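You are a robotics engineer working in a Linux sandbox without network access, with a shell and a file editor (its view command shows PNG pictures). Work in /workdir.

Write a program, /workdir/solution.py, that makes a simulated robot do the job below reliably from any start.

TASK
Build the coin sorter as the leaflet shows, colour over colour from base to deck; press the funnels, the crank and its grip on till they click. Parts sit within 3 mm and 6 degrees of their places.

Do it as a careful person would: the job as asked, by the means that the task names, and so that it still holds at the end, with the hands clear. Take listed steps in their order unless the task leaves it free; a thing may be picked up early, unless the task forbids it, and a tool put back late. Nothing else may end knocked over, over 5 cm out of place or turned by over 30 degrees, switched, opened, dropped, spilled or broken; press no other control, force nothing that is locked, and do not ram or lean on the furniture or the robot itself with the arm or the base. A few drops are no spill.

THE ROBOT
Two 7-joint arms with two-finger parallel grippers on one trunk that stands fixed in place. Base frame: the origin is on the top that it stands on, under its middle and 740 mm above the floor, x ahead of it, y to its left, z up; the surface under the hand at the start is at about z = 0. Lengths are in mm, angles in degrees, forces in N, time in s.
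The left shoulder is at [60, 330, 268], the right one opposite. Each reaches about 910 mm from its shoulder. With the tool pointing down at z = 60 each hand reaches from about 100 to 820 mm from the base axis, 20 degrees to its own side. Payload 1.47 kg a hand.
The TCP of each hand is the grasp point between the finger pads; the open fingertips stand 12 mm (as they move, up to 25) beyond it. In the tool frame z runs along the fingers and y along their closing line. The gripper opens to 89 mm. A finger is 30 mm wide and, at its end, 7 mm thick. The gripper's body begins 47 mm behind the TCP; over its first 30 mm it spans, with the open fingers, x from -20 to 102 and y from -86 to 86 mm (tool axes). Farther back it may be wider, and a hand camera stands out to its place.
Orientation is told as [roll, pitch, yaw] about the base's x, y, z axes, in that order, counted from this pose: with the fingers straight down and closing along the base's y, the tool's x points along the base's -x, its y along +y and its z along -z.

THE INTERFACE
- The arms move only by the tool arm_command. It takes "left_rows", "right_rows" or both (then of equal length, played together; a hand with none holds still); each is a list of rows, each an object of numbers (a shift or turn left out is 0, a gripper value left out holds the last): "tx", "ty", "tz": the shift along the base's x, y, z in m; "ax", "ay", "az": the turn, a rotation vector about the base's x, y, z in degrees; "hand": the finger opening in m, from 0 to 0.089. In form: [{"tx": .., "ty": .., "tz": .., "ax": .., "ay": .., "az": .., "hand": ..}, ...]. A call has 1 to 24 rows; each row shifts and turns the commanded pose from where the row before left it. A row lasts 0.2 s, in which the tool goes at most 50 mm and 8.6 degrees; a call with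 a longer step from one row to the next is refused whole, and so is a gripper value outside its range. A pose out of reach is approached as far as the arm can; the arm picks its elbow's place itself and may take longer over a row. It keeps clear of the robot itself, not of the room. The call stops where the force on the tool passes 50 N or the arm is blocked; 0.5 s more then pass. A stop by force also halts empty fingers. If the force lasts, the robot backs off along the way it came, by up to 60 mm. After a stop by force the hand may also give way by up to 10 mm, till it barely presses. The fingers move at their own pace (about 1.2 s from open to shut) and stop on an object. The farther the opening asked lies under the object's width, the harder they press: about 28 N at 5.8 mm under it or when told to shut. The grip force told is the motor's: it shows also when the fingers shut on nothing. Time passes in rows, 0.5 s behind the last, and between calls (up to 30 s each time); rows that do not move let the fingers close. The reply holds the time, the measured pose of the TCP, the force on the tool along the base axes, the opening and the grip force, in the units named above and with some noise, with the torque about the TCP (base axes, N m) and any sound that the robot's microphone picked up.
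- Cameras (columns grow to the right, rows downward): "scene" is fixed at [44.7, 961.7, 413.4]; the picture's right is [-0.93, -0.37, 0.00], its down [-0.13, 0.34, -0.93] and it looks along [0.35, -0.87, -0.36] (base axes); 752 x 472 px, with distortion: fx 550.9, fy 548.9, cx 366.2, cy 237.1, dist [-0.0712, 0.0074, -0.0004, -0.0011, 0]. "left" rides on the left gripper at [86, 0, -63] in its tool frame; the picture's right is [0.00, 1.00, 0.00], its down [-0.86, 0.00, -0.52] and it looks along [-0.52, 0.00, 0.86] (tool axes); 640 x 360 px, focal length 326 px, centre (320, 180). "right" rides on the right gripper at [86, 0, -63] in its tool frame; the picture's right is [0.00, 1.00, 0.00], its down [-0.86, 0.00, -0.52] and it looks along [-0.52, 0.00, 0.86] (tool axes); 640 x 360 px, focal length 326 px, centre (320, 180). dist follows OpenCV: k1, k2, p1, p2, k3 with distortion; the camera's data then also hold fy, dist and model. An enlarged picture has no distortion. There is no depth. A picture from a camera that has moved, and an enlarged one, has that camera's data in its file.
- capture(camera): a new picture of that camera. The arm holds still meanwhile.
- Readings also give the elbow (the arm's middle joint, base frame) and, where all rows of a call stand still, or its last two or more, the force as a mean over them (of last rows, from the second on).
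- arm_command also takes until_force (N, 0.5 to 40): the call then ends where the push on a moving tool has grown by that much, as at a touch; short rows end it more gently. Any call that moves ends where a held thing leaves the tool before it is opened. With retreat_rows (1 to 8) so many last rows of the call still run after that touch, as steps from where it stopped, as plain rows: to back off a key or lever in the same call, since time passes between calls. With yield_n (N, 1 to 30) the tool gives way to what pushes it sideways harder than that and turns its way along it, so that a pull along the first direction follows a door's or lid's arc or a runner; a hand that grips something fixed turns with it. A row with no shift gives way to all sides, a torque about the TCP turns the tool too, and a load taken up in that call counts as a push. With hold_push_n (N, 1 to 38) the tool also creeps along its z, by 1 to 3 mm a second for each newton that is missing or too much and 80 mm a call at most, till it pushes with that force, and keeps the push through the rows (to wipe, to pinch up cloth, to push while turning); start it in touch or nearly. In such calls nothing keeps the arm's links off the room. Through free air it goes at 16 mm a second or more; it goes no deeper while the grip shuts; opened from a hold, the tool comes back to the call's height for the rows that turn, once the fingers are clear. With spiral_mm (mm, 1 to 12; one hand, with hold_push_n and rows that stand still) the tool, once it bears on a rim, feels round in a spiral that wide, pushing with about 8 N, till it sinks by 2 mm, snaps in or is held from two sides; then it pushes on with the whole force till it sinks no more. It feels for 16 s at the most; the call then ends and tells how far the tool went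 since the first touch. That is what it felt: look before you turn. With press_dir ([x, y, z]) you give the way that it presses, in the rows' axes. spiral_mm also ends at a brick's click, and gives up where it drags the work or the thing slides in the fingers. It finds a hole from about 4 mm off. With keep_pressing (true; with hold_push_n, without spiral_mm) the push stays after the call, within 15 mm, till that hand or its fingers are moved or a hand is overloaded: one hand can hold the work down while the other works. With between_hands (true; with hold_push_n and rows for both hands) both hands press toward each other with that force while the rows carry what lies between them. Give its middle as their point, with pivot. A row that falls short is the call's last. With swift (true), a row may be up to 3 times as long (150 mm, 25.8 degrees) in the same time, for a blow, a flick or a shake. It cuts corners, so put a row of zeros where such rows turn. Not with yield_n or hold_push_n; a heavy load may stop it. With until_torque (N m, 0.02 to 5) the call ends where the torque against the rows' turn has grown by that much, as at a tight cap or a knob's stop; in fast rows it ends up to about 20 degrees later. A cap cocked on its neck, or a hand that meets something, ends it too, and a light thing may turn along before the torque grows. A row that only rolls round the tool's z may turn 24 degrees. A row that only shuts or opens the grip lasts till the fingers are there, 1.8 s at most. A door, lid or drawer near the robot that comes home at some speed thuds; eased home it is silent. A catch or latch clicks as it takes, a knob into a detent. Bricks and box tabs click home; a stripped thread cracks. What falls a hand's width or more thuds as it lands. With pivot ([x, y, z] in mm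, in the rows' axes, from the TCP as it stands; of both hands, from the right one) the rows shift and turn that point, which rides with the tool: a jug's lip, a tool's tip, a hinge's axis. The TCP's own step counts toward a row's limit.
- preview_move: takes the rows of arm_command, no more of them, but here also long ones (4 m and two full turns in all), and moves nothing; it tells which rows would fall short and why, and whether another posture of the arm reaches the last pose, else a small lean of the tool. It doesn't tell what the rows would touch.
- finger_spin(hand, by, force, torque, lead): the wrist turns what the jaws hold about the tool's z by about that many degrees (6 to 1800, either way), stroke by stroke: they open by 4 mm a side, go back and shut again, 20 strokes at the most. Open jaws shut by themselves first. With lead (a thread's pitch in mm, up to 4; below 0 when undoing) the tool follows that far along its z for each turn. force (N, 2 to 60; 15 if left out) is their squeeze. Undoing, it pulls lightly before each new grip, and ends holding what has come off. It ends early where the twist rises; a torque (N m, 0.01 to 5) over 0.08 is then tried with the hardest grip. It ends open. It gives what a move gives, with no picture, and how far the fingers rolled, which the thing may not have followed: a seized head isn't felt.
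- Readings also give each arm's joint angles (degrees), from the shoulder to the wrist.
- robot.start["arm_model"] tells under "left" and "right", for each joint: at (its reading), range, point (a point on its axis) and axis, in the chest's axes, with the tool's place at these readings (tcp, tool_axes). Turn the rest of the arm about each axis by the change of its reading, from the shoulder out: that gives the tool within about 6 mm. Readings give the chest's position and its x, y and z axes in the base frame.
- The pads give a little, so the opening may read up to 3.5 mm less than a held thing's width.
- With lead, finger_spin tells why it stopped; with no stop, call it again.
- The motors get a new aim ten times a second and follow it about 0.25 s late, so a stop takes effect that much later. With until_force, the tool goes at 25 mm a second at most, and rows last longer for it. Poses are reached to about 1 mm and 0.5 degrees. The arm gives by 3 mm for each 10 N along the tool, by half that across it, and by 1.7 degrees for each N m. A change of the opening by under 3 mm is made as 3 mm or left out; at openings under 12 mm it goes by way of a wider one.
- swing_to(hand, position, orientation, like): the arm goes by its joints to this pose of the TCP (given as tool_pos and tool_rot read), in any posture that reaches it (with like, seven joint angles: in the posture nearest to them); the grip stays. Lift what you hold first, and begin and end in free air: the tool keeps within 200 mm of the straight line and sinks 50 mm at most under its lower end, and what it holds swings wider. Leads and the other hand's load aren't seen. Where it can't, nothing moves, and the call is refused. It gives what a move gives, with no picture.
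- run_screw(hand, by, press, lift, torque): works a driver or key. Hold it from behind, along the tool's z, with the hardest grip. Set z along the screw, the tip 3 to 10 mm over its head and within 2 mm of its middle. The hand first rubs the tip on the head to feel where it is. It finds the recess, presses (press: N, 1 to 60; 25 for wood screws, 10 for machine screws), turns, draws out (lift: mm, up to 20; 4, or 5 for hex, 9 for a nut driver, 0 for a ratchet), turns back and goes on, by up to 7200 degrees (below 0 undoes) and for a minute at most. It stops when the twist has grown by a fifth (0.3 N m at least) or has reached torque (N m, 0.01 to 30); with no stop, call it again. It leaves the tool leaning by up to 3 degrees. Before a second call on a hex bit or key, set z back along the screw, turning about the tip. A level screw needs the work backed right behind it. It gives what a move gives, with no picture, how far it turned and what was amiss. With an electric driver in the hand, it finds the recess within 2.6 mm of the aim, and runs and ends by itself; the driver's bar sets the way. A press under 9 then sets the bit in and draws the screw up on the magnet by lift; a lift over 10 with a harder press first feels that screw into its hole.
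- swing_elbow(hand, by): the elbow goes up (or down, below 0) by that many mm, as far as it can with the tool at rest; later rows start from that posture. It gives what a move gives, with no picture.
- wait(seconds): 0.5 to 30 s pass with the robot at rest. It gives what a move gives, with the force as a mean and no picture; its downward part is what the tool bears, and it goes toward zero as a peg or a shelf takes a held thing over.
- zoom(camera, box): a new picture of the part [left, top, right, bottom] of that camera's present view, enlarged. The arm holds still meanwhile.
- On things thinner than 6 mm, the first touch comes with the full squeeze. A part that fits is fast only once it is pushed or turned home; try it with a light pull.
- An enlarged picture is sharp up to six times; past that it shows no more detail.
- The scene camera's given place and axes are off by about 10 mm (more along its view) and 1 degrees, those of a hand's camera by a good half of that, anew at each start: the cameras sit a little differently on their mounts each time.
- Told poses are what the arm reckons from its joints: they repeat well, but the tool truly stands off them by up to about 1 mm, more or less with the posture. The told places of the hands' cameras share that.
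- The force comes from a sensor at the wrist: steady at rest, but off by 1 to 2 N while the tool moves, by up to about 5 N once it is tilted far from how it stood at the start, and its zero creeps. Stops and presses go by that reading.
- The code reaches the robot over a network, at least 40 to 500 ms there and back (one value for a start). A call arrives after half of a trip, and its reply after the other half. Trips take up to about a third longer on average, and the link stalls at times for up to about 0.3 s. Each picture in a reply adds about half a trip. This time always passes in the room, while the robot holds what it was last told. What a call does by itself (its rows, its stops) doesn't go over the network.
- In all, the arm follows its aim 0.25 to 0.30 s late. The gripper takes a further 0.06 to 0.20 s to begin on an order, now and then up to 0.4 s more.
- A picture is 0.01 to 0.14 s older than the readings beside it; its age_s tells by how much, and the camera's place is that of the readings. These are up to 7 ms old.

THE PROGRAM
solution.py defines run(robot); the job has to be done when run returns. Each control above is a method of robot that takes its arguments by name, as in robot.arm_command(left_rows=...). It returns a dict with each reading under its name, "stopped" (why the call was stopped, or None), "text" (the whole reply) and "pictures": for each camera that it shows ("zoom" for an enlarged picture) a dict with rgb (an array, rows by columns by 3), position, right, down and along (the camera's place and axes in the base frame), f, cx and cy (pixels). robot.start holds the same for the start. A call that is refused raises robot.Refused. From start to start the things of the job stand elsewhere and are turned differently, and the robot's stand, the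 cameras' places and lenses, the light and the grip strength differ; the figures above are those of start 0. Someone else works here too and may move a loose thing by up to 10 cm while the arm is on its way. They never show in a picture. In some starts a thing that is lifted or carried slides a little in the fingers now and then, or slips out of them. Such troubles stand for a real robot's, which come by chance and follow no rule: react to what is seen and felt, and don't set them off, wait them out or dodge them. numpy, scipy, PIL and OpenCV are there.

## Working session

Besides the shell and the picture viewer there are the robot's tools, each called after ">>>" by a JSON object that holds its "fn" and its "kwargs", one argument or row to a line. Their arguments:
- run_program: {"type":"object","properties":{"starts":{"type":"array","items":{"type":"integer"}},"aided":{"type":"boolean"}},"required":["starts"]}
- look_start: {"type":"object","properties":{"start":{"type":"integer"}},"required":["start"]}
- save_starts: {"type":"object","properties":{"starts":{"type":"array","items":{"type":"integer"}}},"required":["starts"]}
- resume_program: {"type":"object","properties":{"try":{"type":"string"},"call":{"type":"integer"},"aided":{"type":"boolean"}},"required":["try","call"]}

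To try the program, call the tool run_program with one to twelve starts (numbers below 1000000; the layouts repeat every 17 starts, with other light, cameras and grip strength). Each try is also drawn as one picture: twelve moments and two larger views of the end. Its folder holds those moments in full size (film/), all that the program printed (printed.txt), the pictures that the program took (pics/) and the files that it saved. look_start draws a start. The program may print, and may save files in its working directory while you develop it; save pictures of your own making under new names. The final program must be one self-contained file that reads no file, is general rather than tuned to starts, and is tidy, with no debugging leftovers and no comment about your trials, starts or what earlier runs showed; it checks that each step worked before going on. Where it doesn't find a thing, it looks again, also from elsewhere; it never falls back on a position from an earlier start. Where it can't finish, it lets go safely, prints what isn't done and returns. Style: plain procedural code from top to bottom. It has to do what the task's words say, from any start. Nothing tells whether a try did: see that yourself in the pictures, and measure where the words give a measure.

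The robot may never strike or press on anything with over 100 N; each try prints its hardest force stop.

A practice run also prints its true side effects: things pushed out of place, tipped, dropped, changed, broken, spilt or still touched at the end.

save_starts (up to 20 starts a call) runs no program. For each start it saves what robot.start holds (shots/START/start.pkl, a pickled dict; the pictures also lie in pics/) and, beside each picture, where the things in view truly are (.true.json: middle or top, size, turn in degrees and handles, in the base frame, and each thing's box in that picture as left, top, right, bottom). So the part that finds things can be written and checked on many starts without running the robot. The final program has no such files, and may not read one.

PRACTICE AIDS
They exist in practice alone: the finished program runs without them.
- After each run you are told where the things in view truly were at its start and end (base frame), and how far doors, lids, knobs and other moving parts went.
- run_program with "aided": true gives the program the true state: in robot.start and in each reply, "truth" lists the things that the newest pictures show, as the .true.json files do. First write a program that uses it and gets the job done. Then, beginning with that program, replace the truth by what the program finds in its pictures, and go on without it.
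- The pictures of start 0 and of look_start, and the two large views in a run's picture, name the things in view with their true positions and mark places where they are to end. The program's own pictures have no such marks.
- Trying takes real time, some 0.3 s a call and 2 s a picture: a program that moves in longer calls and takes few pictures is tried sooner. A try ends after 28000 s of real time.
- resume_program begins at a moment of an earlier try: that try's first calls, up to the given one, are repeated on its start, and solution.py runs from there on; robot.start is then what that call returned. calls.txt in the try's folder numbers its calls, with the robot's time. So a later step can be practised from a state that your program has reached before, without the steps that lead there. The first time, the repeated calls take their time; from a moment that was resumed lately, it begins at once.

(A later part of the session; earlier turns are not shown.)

```bash
cd /workdir/dev; cat src/a_*.py src/b_*.py
```

```text
"""Build the coin sorter from its kit, in the order that the leaflet shows.

Lengths are in mm, angles in degrees, forces in N. A pose is a 4 x 4 matrix.
"""
from itertools import product
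from operator import attrgetter, itemgetter

import cv2
import numpy as np
from scipy.optimize import least_squares
from scipy.spatial.transform import Rotation


class Record:
    """A bundle of named values."""

    def __init__(self, **values):
        vars(self).update(values)


class Setback(Exception):
    """A step did not work out; the text says why."""


# ---------------------------------------------------------------- poses

UP = np.array([0.0, 0.0, 1.0])
LEVEL = np.eye(4)


def turn(axis, angle):
    """Poses turned about x, y or z (axis 0, 1 or 2) by one angle or by an array of them."""
    angle = np.radians(np.asarray(angle, float))
    i, j = (axis + 1) % 3, (axis + 2) % 3
    pose = np.tile(np.eye(4), angle.shape + (1, 1))
    pose[..., i, i] = pose[..., j, j] = np.cos(angle)
    pose[..., j, i] = np.sin(angle)
    pose[..., i, j] = -np.sin(angle)
    return pose


def shift(x=0.0, y=0.0, z=0.0):
    pose = np.eye(4)
    pose[:3, 3] = x, y, z
    return pose


def varied(pose, change, pivot=(0, 0, 0)):
    """The pose shifted by change[:3] and turned by change[3:] about a point of its own."""
    centre = place(pose, np.asarray(pivot, float))
    spin = np.eye(4)
    spin[:3, :3] = Rotation.from_rotvec(change[3:], degrees=True).as_matrix()
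    return shift(*(centre + change[:3])) @ spin @ shift(*-centre) @ pose


def place(pose, points):
    """Points of a pose's own frame in the outer frame; a stack of poses gives a stack of them."""
    origin = pose[..., :3, 3] if pose.ndim == 2 else pose[..., None, :3, 3]
    return points @ np.swapaxes(pose[..., :3, :3], -1, -2) + origin


def norm(vectors):
    return np.sqrt((np.asarray(vectors) ** 2).sum(-1))


def unit(vectors):
    return vectors / np.maximum(norm(vectors), 1e-9)[..., None]


def angle_between(a, b):
    return np.degrees(np.arccos(np.clip((a * b).sum(-1), -1, 1)))


def yaw_of(pose):
    return np.degrees(np.arctan2(pose[1, 0], pose[0, 0]))


def around(radius, angles):
    angles = np.radians(np.asarray(angles, float))
    return np.stack([radius * np.cos(angles), radius * np.sin(angles)], -1)


inverse = np.linalg.inv
first, cost_of = itemgetter(0), attrgetter('cost')
FINGERS_DOWN = turn(1, 180)


# ---------------------------------------------------------------- solids and the kit

def lathe(profile, at=(0, 0)):
    """A solid made by turning a closed (radius, height) outline about an upright axis."""
    profile = np.array(profile, float)
    low = np.r_[np.subtract(at, profile[:, 0].max()), profile[:, 1].min()]
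    high = np.r_[np.add(at, profile[:, 0].max()), profile[:, 1].max()]
    return Record(outline=profile, axis=np.array(at, float), low=low, high=high)


def slab(outline, bottom, top):
    """A solid made by raising a closed (x, y) outline."""
    outline = np.array(outline, float)
    return Record(outline=outline, axis=None, low=np.r_[outline.min(0), bottom], high=np.r_[outline.max(0), top])


def block(x0, x1, y0, y1, bottom, top):
    return slab([(x0, y0), (x1, y0), (x1, y1), (x0, y1)], bottom, top)


def thing(name, solids, pose=None, **more):
    low = np.min([s.low for s in solids], 0)
    high = np.max([s.high for s in solids], 0)
    return Record(name=name, solids=solids, pose=pose, low=low, high=high, middle=(low + high) / 2,
                  missing=pose is None, **more)


def outline_distance(outline, points, closed_on_axis):
    """Signed distance of plane points from a closed outline."""
    x, y = points[:, 0], points[:, 1]
    nearest = np.full(len(points), np.inf)
    inside = np.zeros(len(points), bool)
    for (ax, ay), (bx, by) in zip(outline, np.roll(outline, -1, 0)):
        if closed_on_axis and ax == bx == 0:
            continue
        dx, dy = bx - ax, by - ay
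        t = np.clip(((x - ax) * dx + (y - ay) * dy) / (dx * dx + dy * dy), 0, 1)
        nearest = np.minimum(nearest, (x - ax - t * dx) ** 2 + (y - ay - t * dy) ** 2)
        if dy:
            inside ^= ((ay > y) != (by > y)) & (x < ax + (y - ay) * dx / dy)
    return np.sqrt(nearest) * np.where(inside, -1, 1)


def distance(things, points, limit):
    """Signed distance of points from the nearest of the things, told up to the limit (one for each point)."""
    flat = points.reshape(-1, 3)
    best = np.broadcast_to(limit, points.shape[:-1]).astype(float).ravel()
    if not len(flat):
        return best.reshape(points.shape[:-1])
    low, high = flat.min(0) - best.max(), flat.max(0) + best.max()
    for item in things:
        centre = place(item.pose, item.middle)
        half = np.abs(item.pose[:3, :3]) @ (item.high - item.middle)
        if (centre + half < low).any() or (centre - half > high).any():
            continue
        own = (flat - item.pose[:3, 3]) @ item.pose[:3, :3]
        for solid in item.solids:
            gap = np.maximum(solid.low - own, own - solid.high)
            near = np.flatnonzero(np.maximum(np.maximum(gap[:, 0], gap[:, 1]), gap[:, 2]) < best)
            if not len(near):
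                continue
            if solid.axis is None:
                side, cap = outline_distance(solid.outline, own[near, :2], False), gap[near, 2]
                found = np.hypot(np.maximum(side, 0), np.maximum(cap, 0)) + np.minimum(np.maximum(side, cap), 0)
            else:
                found = outline_distance(solid.outline, np.c_[norm(own[near, :2] - solid.axis), own[near, 2]], True)
            best[near] = np.minimum(best[near], found)
    return best.reshape(points.shape[:-1])


def surface(solids, spacing):
    """Points spread over the faces of the solids."""
    points = []
    for solid in solids:
        for a, b in zip(solid.outline, np.roll(solid.outline, -1, 0)):
            for u, v in np.linspace(a, b, int(norm(b - a) / spacing) + 1, endpoint=False):
                if solid.axis is None:
                    points += [(u, v, solid.low[2]), (u, v, solid.high[2])]
                else:
                    count = 4 * int(np.pi * u / spacing / 2 + 1) if u else 1
                    points += [(*xy, v) for xy in solid.axis + around(u, np.arange(count) * 360 / count)]
    return np.array(points)


# The sorter's frame: x to its right and y to its back, as the leaflet's view from above has them.
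SOCKETS = {'green': (-30, -30), 'red': (30, -30), 'blue': (30, 30), 'orange': (-30, 30)}
TUBE_RADIUS = {'green': 12.45, 'red': 13.03, 'blue': 14.1, 'orange': 15.63}
CORNERS = [(-73, -73), (73, -73), (73, 73), (-73, 73)]
TRAY_TOP = 8.0
CRANK_ARM = 44.0


def part(kind, colour, solids, rests, marks=(), paint=None, period=0, two_ended=False, leans=()):
    """A part of the kit, with its origin under its axis.

    rests are the turns with which it may lie about, the likeliest first, and leans are the further tilts with
    which it may lodge on something; marks are circles (x, y, z, radius) that show on it; paint holds points of it
    by their colour; period is the turn about its axis after which it looks the same (0 where it is round).
    """
    name = f'{colour} {kind}' if kind in ('tube', 'funnel') else kind
    skin = surface(solids, 9.0)
    paint = paint or {colour: skin[np.random.default_rng(0).permutation(len(skin))[:24]]}
    return thing(name, solids, kind=kind, colour=colour, rests=rests, marks=marks, paint=paint, period=period,
                 two_ended=two_ended, leans=turn(0, leans), skin=skin, ruled_out=[], origin=None)


def end_over_end(item):
    """The turn that swaps a part's ends; the grip's chamfered tip is left out of its length."""
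    if item.kind == 'crank':
        return shift(CRANK_ARM) @ turn(2, 180)
    return shift(z=25 if item.kind == 'grip' else item.high[2]) @ turn(0, 180)


def same_poses(item, pose):
    """The poses in which a part, turned about its axis, is just as in this one."""
    return pose @ turn(2, np.arange(0, 360, item.period or 15))


def aligned(item, pose, reference):
    """Of the poses in which a part is just as in this one, the one that is nearest to the reference."""
    if item.two_ended and pose[:3, 2] @ reference[:3, 2] < 0:
        pose = pose @ end_over_end(item)
    relative = inverse(pose) @ reference
    spin = np.degrees(np.arctan2(relative[1, 0] - relative[0, 1], relative[0, 0] + relative[1, 1]))
    return pose @ turn(2, item.period * round(spin / item.period) if item.period else spin)


def pose_error(item, pose, goal):
    """How far a part is from a goal, in mm and in degrees."""
    relative = inverse(goal) @ aligned(item, pose, goal)
    return (norm(place(relative, item.middle) - item.middle),
            np.degrees(Rotation.from_matrix(relative[:3, :3]).magnitude()))


def posed(item, pose):
    return Record(**{**vars(item), 'pose': pose})


def middle_of(item):
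    return place(item.pose, item.middle)


def underside(item, pose):
    return place(pose, item.skin)[:, 2].min()


def grounded(item, pose):
    """The pose shifted so that the part lies on the bench with its middle over the origin."""
    return shift(*-place(pose, item.middle)[:2], -underside(item, pose)) @ pose


def painted_rings(radius, height):
    return {colour: np.c_[xy + around(radius, np.arange(0, 360, 45)), np.full(8, height)]
            for colour, xy in SOCKETS.items()}


def make_leaflet():
    return part('leaflet', 'paper', [block(-210, 210, -3, 0, 0, 297)], [shift(z=4) @ turn(0, 28)])


def make_kit():
    """All parts, in the order of the leaflet."""
    rings = [(x, y, 21, r) for c, (x, y) in SOCKETS.items() for r in (25, TUBE_RADIUS[c] + 1.5)]
    kit = [part('base', 'dark', [block(-92, 92, -92, 92, 0, 21)], [LEVEL],
                rings + [(x, y, 21, 6.3) for x, y in CORNERS], painted_rings(21, 21), period=360)]
    for colour, r in TUBE_RADIUS.items():
        profile = [(0, 0), (r - 1, 0), (r, 1), (r, 63.2), (r - 0.6, 64), (r - 3.1, 64), (r - 3.1, 3), (0, 3)]
        kit.append(part('tube', colour, [lathe(profile)], turn(0, [0, 90]), leans=(75, 105)))
    for colour, r in TUBE_RADIUS.items():
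        profile = [(r + 1.2, 0), (r + 3.2, 0), (r + 3.2, 9), (22, 18), (22, 26), (19.4, 26), (r - 3.3, 9),
                   (r + 0.3, 8)]
        kit.append(part('funnel', colour, [lathe(profile)], turn(0, [0, 16, 180, 75, 90, 105]),
                        leans=(35, 55, 130, 160)))
    for _ in CORNERS:
        profile = [(0, 0), (4, 0), (5, 1), (5, 12), (9, 12), (9, 98), (5, 98), (5, 109), (4, 110), (0, 110)]
        kit.append(part('pillar', 'steel', [lathe(profile)], turn(0, [0, 90]), two_ended=True, leans=(78,)))
    lip = lathe([(64.5, 6), (66.5, 6), (66.5, 12), (64.5, 12)])
    post = lathe([(0, 6), (6, 6), (6, 32.4), (4.4, 34), (0, 34)])
    marks = [(x, y, 6, 17) for x, y in SOCKETS.values()] + [(x, y, 5.3, 5.5) for x, y in CORNERS]
    kit.append(part('deck', 'cream', [block(-85, 85, -85, 85, 0, 6), lip, post], [LEVEL], marks,
                    painted_rings(15.5, 6), period=360))
    profile = [(59.7, 0), (62.2, 0), (63, 0.8), (63, 35.2), (62.2, 36), (59.7, 36)]
    kit.append(part('hopper ring', 'dark', [lathe(profile)], [LEVEL], two_ended=True))
    blade = [(57, -25.3), (57, -12.6), (57, 0), (57, 12.6), (57, 25.3), (29, 20), (29, 36.7), (29, 53.3), (29, 70)]
    star = [around(r, a + quarter) for quarter in (0, 90, 180, 270) for r, a in blade]
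    hub = lathe([(0, 4), (13, 4), (13, 44), (5, 44), (5, 54), (4, 55), (0, 55)])
    kit.append(part('star wheel', 'yellow', [slab(star, 0, 4), hub], [LEVEL], period=90))
    pin = lathe([(0, 12), (4, 12), (4, 21), (3.2, 22), (0, 22)], at=(CRANK_ARM, 0))
    kit.append(part('crank', 'dark', [block(-11, 55, -11, 11, 0, 12), pin],
                    [*turn(0, [0, 90, -90]), *turn(1, [191, 12, -12])], [(0, 0, z, 6.4) for z in (0, 12)],
                    period=360, leans=(20, -20)))
    profile = [(4.5, 0), (10.5, 0), (10.5, 25), (6.9, 29.2), (0, 29.2), (0, 11), (4.5, 11)]
    kit.append(part('grip', 'cream', [lathe(profile)], turn(0, [90, 0, 180]), [(0, 0, 29.2, 6.9)], leans=(72, 108)))
    return kit


def make_steps(kit):
    """The leaflet's steps: which part goes where on which other part, how deep it goes in, and whether it clicks."""
    named = {item.name: item for item in kit}
    base, deck, star, crank = (named[name] for name in ('base', 'deck', 'star wheel', 'crank'))
    pillars = [item for item in kit if item.kind == 'pillar']
    stages = [
        [(named[colour + ' tube'], base, shift(x, y, 9), 12, False) for colour, (x, y) in SOCKETS.items()],
        [(named[colour + ' funnel'], base, shift(x, y, 65), 8, True) for colour, (x, y) in SOCKETS.items()],
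        [(pillar, base, shift(x, y, 9), 12, False) for pillar, (x, y) in zip(pillars, CORNERS)],
        [(deck, base, shift(z=107), 12, False)],
        [(named['hopper ring'], deck, shift(z=6), 6, False)],
        [(star, deck, shift(z=6.5), 28, False)],
        [(crank, star, shift(z=44), 11, True)],
        [(named['grip'], crank, shift(CRANK_ARM, 0, 12), 10, True)],
    ]
    return [Record(stage=number, item=item, anchor=anchor, offset=offset, depth=depth, clicks=clicks, clicked=False,
                   tries=0) for number, stage in enumerate(stages) for item, anchor, offset, depth, clicks in stage]


def goal_of(step):
    return step.anchor.pose @ step.offset
# ---------------------------------------------------------------- the arms

HANDS = ('right', 'left')
UPPER_ARM, FOREARM, WRIST = np.array([(52.5, 0, 293), (-77.5, 0, 342.5), (-76, 0, 247)])
# Balls (link, x, y, z, radius) that cover the right arm; the left one is its mirror image.
LINK_BALLS = np.array([
    (0, 0, 0, -70, 50), (0, 0, 0, 0, 54), (1, 0, 45, 0, 52), (1, 0, 82, 0, 50), (1, 0, 78, 60, 48),
    (1, 0, 40, 115, 50), (1, 0, 0, 165, 48), (2, -52, 0, -80, 48), (2, -25, 0, -35, 50), (2, 0, 5, 0, 50),
    (3, 0, -35, 0, 50), (3, 0, -76, 0, 48), (3, -45, -62, 35, 48), (3, -72, -25, 85, 48), (3, -77, 0, 135, 46),
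    (3, -77, 0, 185, 44), (4, 0, -10, -115, 42), (4, 0, -52, -70, 32), (4, 0, -72, -30, 30), (4, 0, -62, 0, 38),
    (5, 0, -10, 0, 44), (5, 0, 28, 0, 44), (5, -76, 0, -10, 46), (5, -76, 0, 35, 44), (5, -76, 0, 75, 42)], float)
# Balls (x, y, z, radius) in the tool frame: the gripper's body, the box on its back and the camera.
PALM_BALLS = np.array([
    (0, -28, -70, 25), (0, 0, -70, 25), (0, 28, -70, 25), (0, -20, -105, 35), (0, 20, -105, 35),
    (0, -16, -138, 38), (0, 16, -138, 38), (0, -48, -165, 14), (0, 48, -165, 14), (-38, 0, -96, 25),
    (-38, 0, -118, 25), (58, 0, -108, 14), (89, 0, -84, 23)], float)
# How far each joint may turn in one swing that is asked of the robot.
LONGEST_LEG = np.array([25, 20, 25, 20, 30, 25, 60])
OPEN = 88.0
ROOMY = 30.0


def fingertip(opening):
    """How far the fingertips stand beyond the TCP; they swing on links."""
    return np.sqrt(55 ** 2 - (opening / 2 - 9) ** 2) - 30


def finger_solids(opening):
    tip, y = fingertip(opening), opening / 2
< truncated lines 334-359 >
....eye(4))]


def make_arm(start, name):
    model = start['arm_model'][name]
    side = np.sign(model['axis'][0][2])
    return Record(name=name, shoulder=np.add(start['chest position'], model['point'][1]),
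                  signs=np.array([side, 1, side, 1, side, 1, side]), limits=np.array(model['range']),
                  balls=LINK_BALLS * [1, 1, side, 1, 1], mount=np.eye(4), gains=np.ones(3),
                  rest=np.array(start[name + '_joint angles'], float), resting=True, aim=None,
                  load=None, grasp=None, width=0.0, refused=[])


def link_poses(arm, joints):
    """The poses of the six links and of the tool, for one posture or a stack of them."""
    angles = np.asarray(joints, float) * arm.signs
    offsets = {0: arm.shoulder, 3: UPPER_ARM, 4: FOREARM, 6: WRIST}
    poses, pose = [], np.eye(4)
    for i in range(7):
        pose = pose @ shift(*offsets.get(i, (0, 0, 0))) @ turn(1 if i % 2 else 2, angles[..., i])
        poses.append(pose)
    poses[2] = poses[2] @ shift(*UPPER_ARM)
    poses[6] = poses[6] @ turn(2, 180)
    return poses


def postures(arm, tool, margin=7.0):
    """All postures that give this pose of the tool, found by going through the last joint's range."""
    def bearing(v, i, j):
        return np.degrees(np.arctan2(v[..., i], v[..., j]))

    last = np.arange(-174.0, 175.0, 3.0)
    wrist = tool @ turn(2, 180 - last) @ shift(*-WRIST)
    reach = wrist[:, :3, 3] - arm.shoulder
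    upper, fore = norm(UPPER_ARM), norm(FOREARM)
    found = []
    with np.errstate(invalid='ignore'):
        bend = np.degrees(np.arccos((norm(reach) ** 2 - upper ** 2 - fore ** 2) / (2 * upper * fore)))
        elbow = bend + bearing(UPPER_ARM, 0, 2) - bearing(FOREARM, 0, 2)
        in_forearm = turn(1, -elbow)[:, :3, :3] @ UPPER_ARM + FOREARM
        in_wrist = np.einsum('nij,ni->nj', wrist[:, :3, :3], reach)
        spread = np.degrees(np.arccos(in_forearm[:, 2] / np.hypot(in_wrist[:, 0], in_wrist[:, 2])))
        for pitch in (spread - bearing(in_wrist, 0, 2), -spread - bearing(in_wrist, 0, 2)):
            pitched = np.einsum('nij,nj->ni', turn(1, pitch)[:, :3, :3], in_wrist)
            roll = bearing(in_forearm, 1, 0) - bearing(pitched, 1, 0)
            rest = wrist @ turn(1, -pitch) @ turn(2, -roll) @ turn(1, -elbow)
            for k in (1, -1):
                swivel = bearing(k * rest[:, :, 2], 1, 0)
                third = np.degrees(np.arctan2(k * rest[:, 2, 1], -k * rest[:, 2, 0]))
                found.append(np.c_[swivel, k * np.degrees(np.arccos(rest[:, 2, 2])), third, elbow, roll, pitch, last])
    joints = (np.concatenate(found) * arm.signs + 180) % 360 - 180
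    return joints[((joints > arm.limits[:, 0] + margin) & (joints < arm.limits[:, 1] - margin)).all(1)]


def arm_balls(arm, joints):
    """Centres (posture, ball, xyz) and radii of the balls of the links and the palm, and the tool's poses."""
    poses = link_poses(arm, np.atleast_2d(joints))
    centres = [place(poses[i], arm.balls[arm.balls[:, 0] == i, 1:4]) for i in range(6)]
    centres.append(place(poses[6], PALM_BALLS[:, :3]))
    return np.concatenate(centres, 1), np.r_[arm.balls[:, 4], PALM_BALLS[:, 3]], poses[6]


def obstacles(job, without=()):
    """Everything whose place is known, except what the hands carry."""
    skip = [*without, *(arm.load for arm in job.arms.values())]
    return [item for item in job.room + job.kit if not item.missing and item not in skip]


def seen_things(job, item=None):
    """What may hide a part or take up its place."""
    return [other for other in obstacles(job, [item]) if other.name not in ('bounds', 'unknown', 'holder')]


def room_for(things, centres, radii, limit=ROOMY):
    """The least gap between each set of balls and the things or the bench."""
    gaps = np.minimum(distance(things, centres, radii + limit), centres[..., 2]) - radii
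    return gaps.min(-1)


def arm_room(job, arm, joints):
    """For each posture, the least gap around the arm's links: to the room, the other arm at rest and itself."""
    centres, radii, _ = arm_balls(arm, joints)
    link = np.r_[arm.balls[:, 0], np.full(len(PALM_BALLS), 6)]
    moving = (link >= 2) & (link <= 5)
    gap = room_for(obstacles(job), centres[:, moving], radii[moving])
    other = other_arm(job, arm)
    others, other_radii, tool = arm_balls(other, other.rest)
    others = np.concatenate([others, place(tool, np.array([(0, -30, -10), (0, 30, -10)]))], 1)
    other_radii = np.r_[other_radii, 40, 40]
    pairs = [(link >= 2, others, other_radii + 15), (link >= 4, centres[:, link <= 2], radii[link <= 2]),
             (link == 6, centres[:, (link == 3) | (link == 4)], radii[(link == 3) | (link == 4)] - 10)]
    for own, fixed, fixed_radii in pairs:
        apart = norm(centres[:, own, None] - fixed[:, None]) - radii[own, None] - fixed_radii
        gap = np.minimum(gap, apart.min((1, 2)))
    return gap


def hand_balls(job, arm):
    """The gripper as it is now, with what it carries."""
    balls = gripper_balls(opening_of(job, arm))
    if arm.load is None:
        return balls
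    skin = place(arm.grasp, arm.load.skin)
    return np.vstack([balls, np.c_[skin, np.zeros(len(skin))]])


def posture_cost(job, arm, joints):
    """Low for an upright elbow, a wrist that is not folded back, and joints clear of their ends and near at hand."""
    slack = np.minimum(joints - arm.limits[:, 0], arm.limits[:, 1] - joints)
    elbow_height = link_poses(arm, joints)[2][:, 2, 3]
    travel = np.abs(joints - joints_of(job, arm)) @ [1, 1, 1, 1, 1, 1, 0.25]
    return (np.maximum(25 - slack, 0).sum(1) + np.maximum(520 - elbow_height, 0) / 5 + travel / 12
            + np.maximum(np.abs(joints[:, [0, 2, 4]]) - 90, 0).sum(1) / 3 + np.maximum(15 - joints[:, 5], 0) / 3)


def was_refused(arm, joints):
    """Which of the postures are close to one that the arm could not get to."""
    return (np.abs(joints[:, None] - np.reshape(arm.refused, (-1, 7))).max(2) < 10).any(1)


def best_posture(job, arm, tools):
    """The best way to stand at the first of some poses so that the arm can go on through the others.

    Gives (cost, joints), or None.
    """
    starts = postures(arm, tools[0])
    if not len(starts):
        return None
    gap, current, drift = arm_room(job, arm, starts), starts, 0
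    for tool in tools[1:]:
        options = postures(arm, tool)
        if not len(options):
            return None
        apart = norm(current[:, None] - options[None])
        current, drift = options[apart.argmin(1)], drift + apart.min(1)
        gap = np.minimum(gap, arm_room(job, arm, current))
    cost = (posture_cost(job, arm, starts) + posture_cost(job, arm, current)) / 2 + (ROOMY - gap) * 1.5 + drift / 10
    cost[(gap < 6) | (drift > 45 * (len(tools) - 1)) | was_refused(arm, starts)] = np.inf
    best = cost.argmin()
    return (cost[best], starts[best]) if np.isfinite(cost[best]) else None


# ---------------------------------------------------------------- talking to the robot

def order(job, control, **arguments):
    """Call the robot and keep its readings and the sounds that it heard."""
    try:
        reply = getattr(job.robot, control)(**arguments)
    except job.robot.Refused:
        raise Setback(f'the robot refused {control}') from None
    job.readings.update({key: value for key, value in reply.items() if key.startswith(HANDS)})
    job.sounds += ' ' + str(reply.get('heard', ''))
    for arm in job.arms.values():
        if arm.load is not None:
            arm.load.pose = tool_of(job, arm) @ arm.grasp
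    return reply


def other_arm(job, arm):
    return next(other for other in job.arms.values() if other is not arm)


def free_arms(job):
    return [arm for arm in job.arms.values() if arm.load is None]


def joints_of(job, arm):
    return np.array(job.readings[arm.name + '_joint angles'], float)


def opening_of(job, arm):
    return float(job.readings[arm.name + '_grip_width'])


def force_of(job, arm):
    return np.array(job.readings[arm.name + '_contact_force'], float)


def tool_of(job, arm):
    roll, pitch, yaw = job.readings[arm.name + '_tool_rot']
    return shift(*job.readings[arm.name + '_tool_pos']) @ turn(2, yaw) @ turn(1, pitch) @ turn(0, roll) @ FINGERS_DOWN


def rows_between(start, goal, stride):
    step = goal[:3, 3] - start[:3, 3]
    spin = Rotation.from_matrix(goal[:3, :3] @ start[:3, :3].T).as_rotvec(degrees=True)
    count = int(min(24, max(norm(step) / stride, norm(spin) / 4) + 1))
    values = np.r_[step / 1000, spin] / count
    return [dict(zip(('tx', 'ty', 'tz', 'ax', 'ay', 'az'), values.tolist()))] * count


def move(job, arm, goal, stride=20.0, **options):
    """Take the tool straight to a pose. Tells whether it went all the way without being stopped."""
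    start = arm.aim
    reply = order(job, 'arm_command', **{arm.name + '_rows': rows_between(start, goal, stride)}, **options)
    tool = tool_of(job, arm)
    if not reply['stopped'] and 'short' not in reply['text']:
        arm.aim = goal
        return True
    arm.aim = tool
    if arm.load is None and 'left the tool' in reply['text']:
        return move(job, arm, goal, stride, **options)
    if "row's line" in reply['text']:
        line = unit(goal[:3, 3] - start[:3, 3])
        arm.aim = shift(*(line * (line @ (tool - start)[:3, 3]))) @ start
    return False


def must_move(job, arm, goal, **options):
    if not move(job, arm, goal, **options):
        raise Setback(f'the {arm.name} hand was stopped on its way')


def pause(job):
    """Let the arms come to rest, and take fresh readings."""
    order(job, 'wait', seconds=0.5)


def set_fingers(job, arm, opening):
    order(job, 'arm_command', **{arm.name + '_rows': [{'hand': float(np.clip(opening, 0, OPEN)) / 1000}]})


def swing_room(job, arm, balls, way):
    """For each posture on a way, the gaps round the hand and round the links."""
    centres = place(link_poses(arm, way)[6], balls[:, :3])
    return np.c_[room_for(obstacles(job), centres, balls[:, 3]), arm_room(job, arm, way) + 10]


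def plan_swings(job, arm, goal):
    """Postures by way of which the arm gets to the goal, in clear swings of its joints; or None."""
    start, balls = joints_of(job, arm), hand_balls(job, arm)
    ends = np.array([start, goal])
    margins, end_tools = np.minimum(swing_room(job, arm, balls, ends).min(0) - 2, 20), link_poses(arm, ends)[6]
    lean = angle_between(end_tools[:, :3, 2], -UP).max() + 30

    def clear(a, b):
        way = np.linspace(a, b, int(np.abs(b - a).max() / 4) + 3)
        tools = link_poses(arm, way)[6]
        path = tools[:, :3, 3]
        if (norm(path - np.linspace(path[0], path[-1], len(path))).max() > 150
                or path[:, 2].min() < min(path[0, 2], path[-1, 2]) - 35
                or angle_between(tools[:, :3, 2], -UP).max() > lean
                or was_refused(arm, way[np.abs(way - start).max(1) > 8]).any()):
            return False
        return all((swing_room(job, arm, balls, way[k::3]) >= margins).all() for k in range(3))

    def straightened(path):
        if len(path) == 1:
            return []
        k = next(k for k in range(len(path) - 1, 0, -1) if k == 1 or clear(path[0], path[k]))
        return [path[k]] + straightened(path[k:])

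    if clear(start, goal):
        return [goal]
    # Two trees of clear swings, first straight up from either end, then at random, until they meet.
    trees = [[[start]], [[goal]]]
    rises = [(side, height) for height in (50, 100, 170) for side in (0, 1)]
    for attempt in range(400):
        side = attempt % 2
        if attempt < len(rises):
            options = postures(arm, shift(z=rises[attempt][1]) @ end_tools[side])
            if not len(options):
                continue
            target = options[norm(options - trees[side][0][0]).argmin()]
        else:
            target = start + (goal - start) * job.dice.random() + job.dice.normal(0, 10 + attempt / 8, 7)
            target = np.clip(target, arm.limits[:, 0] + 8, arm.limits[:, 1] - 8)
        branch = min(trees[side], key=lambda path: norm(path[-1] - target))
        target = branch[-1] + (target - branch[-1]) * min(1, 60 / max(norm((target - branch[-1])[:6]), 1))
        if not clear(branch[-1], target):
            continue
        trees[side].append(branch + [target])
        for facing in sorted(trees[1 - side], key=lambda path: norm(path[-1] - target))[:4]:
            if clear(target, facing[-1]):
                path = branch + [target] + facing[::-1]
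                return straightened(path[::-1] if side else path)
    return None


def swing_leg(job, arm, joints):
    """Make a short swing, or where the robot refuses that, a straight move; tell whether it did either."""
    tool = link_poses(arm, joints)[6]
    angles = Rotation.from_matrix((tool @ FINGERS_DOWN)[:3, :3]).as_euler('xyz', degrees=True)
    try:
        stopped = order(job, 'swing_to', hand=arm.name, position=tool[:3, 3].tolist(), orientation=angles.tolist(),
                        like=joints.tolist())['stopped']
    except Setback:
        try:
            return move(job, arm, tool, until_force=8)
        except Setback:
            return False
    arm.aim = tool_of(job, arm) if stopped else tool
    if stopped:
        arm.refused.append(joints)
        raise Setback(f'the {arm.name} arm was stopped on its way')
    return True


def swing(job, arm, goal):
    """Swing the joints evenly to a posture; tell whether the robot did it.

    It is done in short legs, since on a long one the robot may choose another way and knows nothing of the room.
    """
    start = joints_of(job, arm)
    legs = int((np.abs(goal - start) / LONGEST_LEG).max()) + 1
    for joints in np.linspace(start, goal, legs + 1)[1:]:
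        if not swing_leg(job, arm, joints) or np.abs(joints_of(job, arm) - joints).max() > 20:
            arm.refused.append(joints)
            return False
    return True


def travel(job, arm, goal):
    """Bring the arm to a posture through free air; the other arm goes to its rest first."""
    park(job, other_arm(job, arm))
    arm.resting = False
    arm.refused = [joints for joints in arm.refused if np.abs(joints - goal).max() >= 10]
    for _ in range(4):
        swings = None if was_refused(arm, goal[None])[0] else plan_swings(job, arm, goal)
        if swings is None:
            break
        if all(swing(job, arm, joints) for joints in swings):
            return
    arm.refused.append(goal)
    raise Setback(f'the {arm.name} arm has no clear way')


def park(job, arm):
    if not arm.resting:
        travel(job, arm, arm.rest)
        arm.resting = True


def choose_rest(job, arm):
    """Give the arm a place to wait in, high up on its own side, and take it there."""
    spot = shift(330, 1.25 * arm.shoulder[1] + 90 * (arm.shoulder[1] < 0), 350)
    options = [best_posture(job, arm, [spot @ turn(2, yaw) @ FINGERS_DOWN]) for yaw in range(0, 360, 30)]
    arm.rest, arm.resting = min(filter(None, options), key=first)[1], False
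    park(job, arm)
```

```bash
cd /workdir/dev; sed -n 24,58p src/b_*.py; cat src/c_*.py src/d_*.py
```

```text
    """How far the fingertips stand beyond the TCP; they swing on links."""
    return np.sqrt(55 ** 2 - (opening / 2 - 9) ** 2) - 30


def finger_solids(opening):
    tip, y = fingertip(opening), opening / 2
    pieces = [(15, 0, 7, tip - 10, tip), (15, 0, 14, tip - 34, tip - 10), (12, -1, 19, tip - 52, tip - 34),
              (9, 4, 40, tip - 75, tip - 52)]
    return [block(-half, half, *sorted((side * (y + inner), side * (y + outer))), z0, z1)
            for half, inner, outer, z0, z1 in pieces for side in (-1, 1)]


def gripper_balls(opening):
    """Balls in the tool frame that cover the gripper at this opening; the fingers are set with points."""
    tip, balls = fingertip(opening), []
    for side in (-1, 1):
        for out, back in ((0, 0), (7, 0), (0, 9), (14, 10), (0, 20), (14, 20), (0, 33), (14, 33)):
            balls += [(x, side * (opening / 2 + out), tip - back, 0) for x in np.linspace(-15, 15, 7)]
        balls += [(0, side * (opening / 2 + out), tip - back, 12) for out, back in ((8, 44), (22, 58), (35, 72))]
    return np.vstack([PALM_BALLS, balls])


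def make_room():
    """What stands fixed, apart from the bench: the robot's feet and mast, and the room that the arms must keep to."""
    foot = lathe([(0, 0), (64, 0), (64, 11), (47, 12), (47, 200), (0, 200)])
    leads = block(-95, -40, -25, 25, 0, 70)
    stand = [lathe([(0, 0), (52, 0), (52, 85), (0, 85)]), block(-95, 75, -28, 28, 60, 115)]
    mast = lathe([(0, 0), (28, 0), (28, 1100), (0, 1100)])
    bounds = [block(-900, 1500, -1500, -485, -50, 1500), block(725, 1500, -1500, 1500, -50, 1500)]
    return [thing('foot', [foot, leads], shift(60, -330, 0)), thing('foot', [foot, leads], shift(60, 330, 0)),
            thing('stand', stand, np.eye(4)), thing('mast', [mast], shift(0, 0, 100) @ turn(1, -16)),
            thing('bounds', bounds, np.eye(4))]


def make_arm(start, name):
# ---------------------------------------------------------------- taking pictures

CAMERA_TILT = 31.2
CAMERA = shift(86, 0, -63) @ turn(1, -CAMERA_TILT) @ turn(2, 90)
FOCAL, PICTURE = 326.4, np.array([640, 360])


def photograph(job, arm, item=None, margin=12):
    """A picture from the hand's camera; with a thing given, it is enlarged to just hold that with a margin."""
    pause(job)
    box = None
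    if item is not None:
        corners = np.mgrid[-1:2:2, -1:2:2, -1:2:2].reshape(3, -1).T
        points = place(item.pose, item.middle + corners * (item.high - item.middle + margin))
        seen = place(inverse(tool_of(job, arm) @ CAMERA @ arm.mount), points)
        pixels = seen[:, :2] / np.maximum(seen[:, 2:], 1) * FOCAL + PICTURE / 2
        share = max((np.ptp(pixels, axis=0) / PICTURE).max(), 0.25)
        if share < 0.8:
            half = np.array([16, 9]) * int(share * 20 + 1)
            centre = np.clip((pixels.min(0) + pixels.max(0)) / 2, half, PICTURE - half).astype(int)
            box = np.r_[centre - half, centre + half].tolist()
    if box is None:
        picture = order(job, 'capture', camera=arm.name)['pictures'][arm.name]
    else:
        picture = order(job, 'zoom', camera=arm.name, box=box)['pictures']['zoom']
    tool = tool_of(job, arm)
    return Record(arm=arm, rgb=picture['rgb'], tool=tool, focal=picture['f'],
                  centre=np.array([picture['cx'], picture['cy']]) - 0.5,
                  fingers=thing('fingers', finger_solids(opening_of(job, arm)), tool), layers={})


def camera_of(shot):
    return shot.tool @ CAMERA @ shot.arm.mount


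def in_plain_sight(eye, points, things):
    """Which of the points an eye sees past the things."""
    rays = points[:, None] + unit(eye - points)[:, None] * (np.linspace(1.2, 14, 50) ** 2)[:, None]
    return distance(things, rays, 0.0).min(1) > -0.2


def sight_is_clear(job, arm, joints, target):
    """Whether the camera, in this posture, sees the target past the robot's own links."""
    other = other_arm(job, arm)
    own, radii, tool = arm_balls(arm, joints)
    others, other_radii, _ = arm_balls(other, other.rest)
    links = len(arm.balls)
    centres, radii = np.r_[own[0, :links], others[0]], np.r_[radii[:links], other_radii]
    ray = np.linspace(place(tool[0], CAMERA[:3, 3]), target, 25)[3:-2]
    screens = [item for item in job.room if item.name in ('foot', 'stand', 'mast', 'leaflet')]
    return (norm(ray[:, None] - centres) - radii).min() > 10 and distance(screens, ray, 15).min() > 10


def go_and_face(job, arms, target, reach, lean=0.0, elsewhere=(), item=None):
    """Bring a hand's camera to look at the target from that far off, and tell which arm it is.

    The view leans from the vertical by about lean; it comes from another side than the places in elsewhere,
    and from one where little hides the thing; of a tube or the grip it shows an end.
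    """
    points = target[None] + 10 * UP if item is None else place(item.pose, item.skin[::len(item.skin) // 30 + 1])
    for _ in range(5):
        options = []
        for tilt, yaw in ((tilt, yaw) for tilt in (0, 15, 30, 45) for yaw in range(0, 360, 30)):
            camera = shift(*target) @ turn(2, yaw + 90) @ turn(0, 180 - tilt) @ shift(z=-reach)
            tool = camera @ inverse(CAMERA)
            sameness = sum(max(0, 40 - angle_between(unit(eye - target), -camera[:3, 2])) for eye in elsewhere)
            shown = in_plain_sight(camera[:3, 3], points, seen_things(job, item)).mean()
            if item is not None and item.kind in ('tube', 'grip'):
                shown *= 0.4 + abs(camera[:3, 2] @ item.pose[:3, 2])
            for arm in arms:
                balls = gripper_balls(OPEN) if arm.load is None else hand_balls(job, arm)
                gap = room_for(obstacles(job), place(tool, balls[:, :3]), balls[:, 3])
                found = best_posture(job, arm, [tool]) if gap > 20 else None
                if found and sight_is_clear(job, arm, found[1], target):
                    cost = found[0] + 2 * abs(tilt - lean) + 3 * sameness - 150 * shown + 15 * arm.resting
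                    options.append((cost, arm, found[1]))
        if not options:
            reach += 50
            continue
        _, arm, joints = min(options, key=first)
        try:
            travel(job, arm, joints)
        except Setback:
            continue
        if arm.load is None and opening_of(job, arm) < OPEN - 5:
            set_fingers(job, arm, OPEN)
        return arm
    raise Setback('no camera can be brought to look there')


def look_around(job, arms, target, views, item=None, margin=25):
    """Pictures of a place, or of the thing there, each from another side; views are their distances and leans."""
    shots = []
    for reach, lean in views:
        arm = go_and_face(job, arms, target, reach, lean, [camera_of(shot)[:3, 3] for shot in shots], item)
        arms = [arm]
        shots.append(photograph(job, arm, item, margin))
    return shots
# ---------------------------------------------------------------- fitting models to pictures

def project(shot, points):
    camera = camera_of(shot)
    seen = (points - camera[:3, 3]) @ camera[:3, :3]
    return seen[..., :2] / np.maximum(seen[..., 2:], 1) * shot.focal + shot.centre


def in_picture(pixels, border=3):
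    return ((pixels > border) & (pixels < PICTURE - 1 - border)).all(-1)


def creases_of(item):
    """Points along the edges of a model: place, direction, the two faces' normals, and how the edge bends."""
    spacing = max(3.0, norm(item.high - item.low) / 40)
    rows = []

    def add(*fields):
        count = max(len(field) for field in fields if np.ndim(field) == 2)
        rows.append(np.hstack([np.broadcast_to(field, (count, np.shape(field)[-1])) for field in fields]))

    def circle(centre, radius, before, after, bend):
        count = max(12, int(2 * np.pi * radius / spacing))
        out = np.c_[around(1, np.arange(count) * 360 / count), np.zeros(count)]
        add(centre + radius * out, np.cross(UP, out), before[0] * out + before[1] * UP,
            after[0] * out + after[1] * UP, [bend])

    def line(a, b, before, after, bend):
        count = int(norm(b - a) / spacing) + 1
        add(a + (np.arange(count)[:, None] + 0.5) / count * (b - a), unit(b - a), before, after, [bend])

    for solid in item.solids:
        following = np.roll(solid.outline, -1, 0)
        normals = unit(following - solid.outline) @ [[0, -1], [1, 0]]
        for a, b, before, after in zip(solid.outline, following, np.roll(normals, 1, 0), normals):
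            bend = np.degrees(np.arctan2(before[0] * after[1] - before[1] * after[0], before @ after))
            if solid.axis is None:
                bottom, top, side = solid.low[2], solid.high[2], np.r_[after, 0]
                line(np.r_[a, top], np.r_[b, top], side, UP, 90)
                line(np.r_[a, bottom], np.r_[b, bottom], side, -UP, 90)
                line(np.r_[a, bottom], np.r_[a, top], np.r_[before, 0], side, bend)
            elif a[0] > 0:
                circle(np.r_[solid.axis, a[1]], a[0], before, after, bend)
    for x, y, z, radius in item.marks:
        face = (0, np.sign(z - item.low[2] - 0.1))
        circle(np.array([x, y, z]), radius, face, face, 90)
    return np.vstack(rows)


def contours(item, eye):
    """Points and directions of the lines that a model shows to an eye, all in the model's own frame."""
    if not hasattr(item, 'creases'):
        item.creases = creases_of(item)
    points, directions, before, after, bend = np.split(item.creases, [3, 6, 9, 12], axis=1)
    facing = np.c_[((eye - points) * before).sum(1), ((eye - points) * after).sum(1)] > 0
    shown = (facing.all(1) & (np.abs(bend[:, 0]) > 55)) | ((facing.sum(1) == 1) & (bend[:, 0] > 0))
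    points, directions = [points[shown]], [directions[shown]]
    for solid in (solid for solid in item.solids if solid.axis is not None):
        towards = eye[:2] - solid.axis
        for a, b in zip(solid.outline, np.roll(solid.outline, -1, 0)):
            outward, upward = b[1] - a[1], a[0] - b[0]
            cosine = (outward * a[0] + upward * (a[1] - eye[2])) / max(outward * norm(towards), 1e-9)
            if outward > 2 and abs(cosine) < 0.95:
                for side in (-1, 1):
                    out = around(1, np.degrees(np.arctan2(towards[1], towards[0]) + side * np.arccos(cosine)))
                    ends = np.r_[solid.axis + a[0] * out, a[1]], np.r_[solid.axis + b[0] * out, b[1]]
                    points.append(np.linspace(*ends, int(outward / 3) + 3)[1:-1])
                    directions.append(np.tile(unit(ends[1] - ends[0]), (len(points[-1]), 1)))
    return np.vstack(points), np.vstack(directions)


def unhidden(shot, points, things):
    """Which of the points the picture shows, past the things and the fingers."""
    eye = camera_of(shot)[:3, 3]
    shown = in_picture(project(shot, points)) & (points[:, 2] > -3)
    rays = np.linspace(points[shown], eye, 60)[:-4].swapaxes(0, 1)
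    shown[shown] = in_plain_sight(eye, points[shown], things) & (distance([shot.fingers], rays, 3.0).min(1) > 2)
    return shown


def shown_contours(shot, item, pose, things=()):
    points, directions = contours(item, place(inverse(pose), camera_of(shot)[:3, 3]))
    shown = unhidden(shot, place(pose, points), [posed(item, pose), *things])
    return points[shown], directions[shown]


def picture_lines(shot, pose, points, directions):
    """Where contour points lie in the picture, and which way they run there."""
    pixels = project(shot, place(pose, points))
    return pixels, unit(project(shot, place(pose, points + 0.1 * directions)) - pixels)


def sample(layer, pixels):
    spots = pixels.reshape(-1, pixels.shape[-2], 2).astype(np.float32)
    values = cv2.remap(layer, spots, None, cv2.INTER_LINEAR, borderMode=cv2.BORDER_REPLICATE)
    return values.reshape(pixels.shape[:-1] + layer.shape[2:])


def tones(shot):
    """The picture, smoothed, on a scale on which edges count alike in light and shade."""
    if 'tones' not in shot.layers:
        shot.layers['tones'] = np.log(cv2.GaussianBlur(shot.rgb.astype(np.float32), (0, 0), 0.9) + 25)
    return shot.layers['tones']


def edges_near(shot, pixels, along, width):
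    """For each point of a line, the offset across it of the likeliest edge; NaN where there is none."""
    across = along @ [[0, 1], [-1, 0]]
    offsets = np.arange(-width - 1.5, width + 1.6, 0.5)
    strip = pixels[:, None] + offsets[:, None] * across[:, None]
    behind, here, ahead = (sample(tones(shot), strip + step * along[:, None]) for step in (-1.5, 0, 1.5))
    mean = (behind + here + ahead) / 3
    strength = norm(mean[:, 2:] - mean[:, :-2])
    askew = norm(ahead - behind)[:, 2:-2] / 3
    left, peak, right = strength[:, :-2], strength[:, 1:-1], strength[:, 2:]
    offsets = offsets[2:-2] + 0.25 * np.clip((left - right) / np.minimum(left + right - 2 * peak, -1e-6), -1, 1)
    merit = np.sqrt(np.minimum(peak, 0.4)) * np.exp(-(offsets / width) ** 2)
    merit *= (peak >= left) & (peak >= right) & (peak > 0.035) & (askew < 0.5 * peak)
    best = np.arange(len(pixels)), merit.argmax(1)
    return np.where(merit[best] > 0, offsets[best], np.nan)


def share_found(pose, lines):
    """The share of the contours that lie on edges; it counts for less where those all run one way."""
    shares = []
    for shot, points, directions in lines:
        pixels, along = picture_lines(shot, pose, points, directions)
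        found = np.nan_to_num(np.exp(-edges_near(shot, pixels, along, 1.5) ** 2 / 2))
        spreads = [np.linalg.det(along.T * weights @ along + 2 * weights.mean() * np.eye(2))
                   for weights in (found, np.ones(len(found)))]
        shares.append(min(found.mean(), 1.2 * np.sqrt(max(spreads[0], 0) / spreads[1])))
    return np.average(shares, weights=[len(line[1]) for line in lines])


def fit(item, pose, shots, slack, things=(), axes=np.eye(3), widths=(5, 3, 2, 1.5), mount_slack=()):
    """Shift and turn a model until its contours lie on the edges in the pictures.

    slack tells how far it may be off, in mm along the axes and in degrees about them. With mount_slack,
    the mount of the pictures' camera is put right as well. Gives the pose and the share of the contours found.
    """
    arm, mount = shots[0].arm, shots[0].arm.mount
    spread = np.r_[slack, mount_slack]

    def state(scaled):
        change = scaled * spread
        if len(mount_slack):
            arm.mount = varied(mount, change[6:])
        return varied(pose, np.r_[axes @ change[:3], axes @ change[3:6]], item.middle)

    def misses(scaled, matches):
        moved = state(scaled)
        return [((project(shot, place(moved, points)) - edges) * across).sum(1)
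                for shot, points, edges, across in matches]

    scaled, lines = np.zeros(len(spread)), []
    for round_, width in enumerate(widths):
        moved, matches = state(scaled), []
        if round_ in (0, 2):
            lines = [(shot, *shown_contours(shot, item, moved, things)) for shot in shots]
            lines = [line for line in lines if len(line[1]) > 8]
        for shot, points, directions in lines:
            pixels, along = picture_lines(shot, moved, points, directions)
            offsets, across = edges_near(shot, pixels, along, width), along @ [[0, 1], [-1, 0]]
            found = np.isfinite(offsets)
            matches.append((shot, points[found], (pixels + offsets[:, None] * across)[found], across[found]))
        if sum(len(match[1]) for match in matches) < 8:
            return moved, 0.0
        for _ in range(3):
            miss = np.concatenate(misses(scaled, matches))
            slopes = np.array([np.concatenate(misses(scaled + step, matches)) - miss
                               for step in 1e-3 * np.eye(len(spread))]) / 1e-3
            weights = min(1, 40 * len(matches) / len(miss)) / (1 + (3 * miss / width) ** 2) / (width / 3) ** 2
            scaled -= np.linalg.solve(slopes * weights @ slopes.T + np.eye(len(spread)),
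                                      slopes * weights @ miss + scaled)
    return state(scaled), share_found(state(scaled), lines)
```

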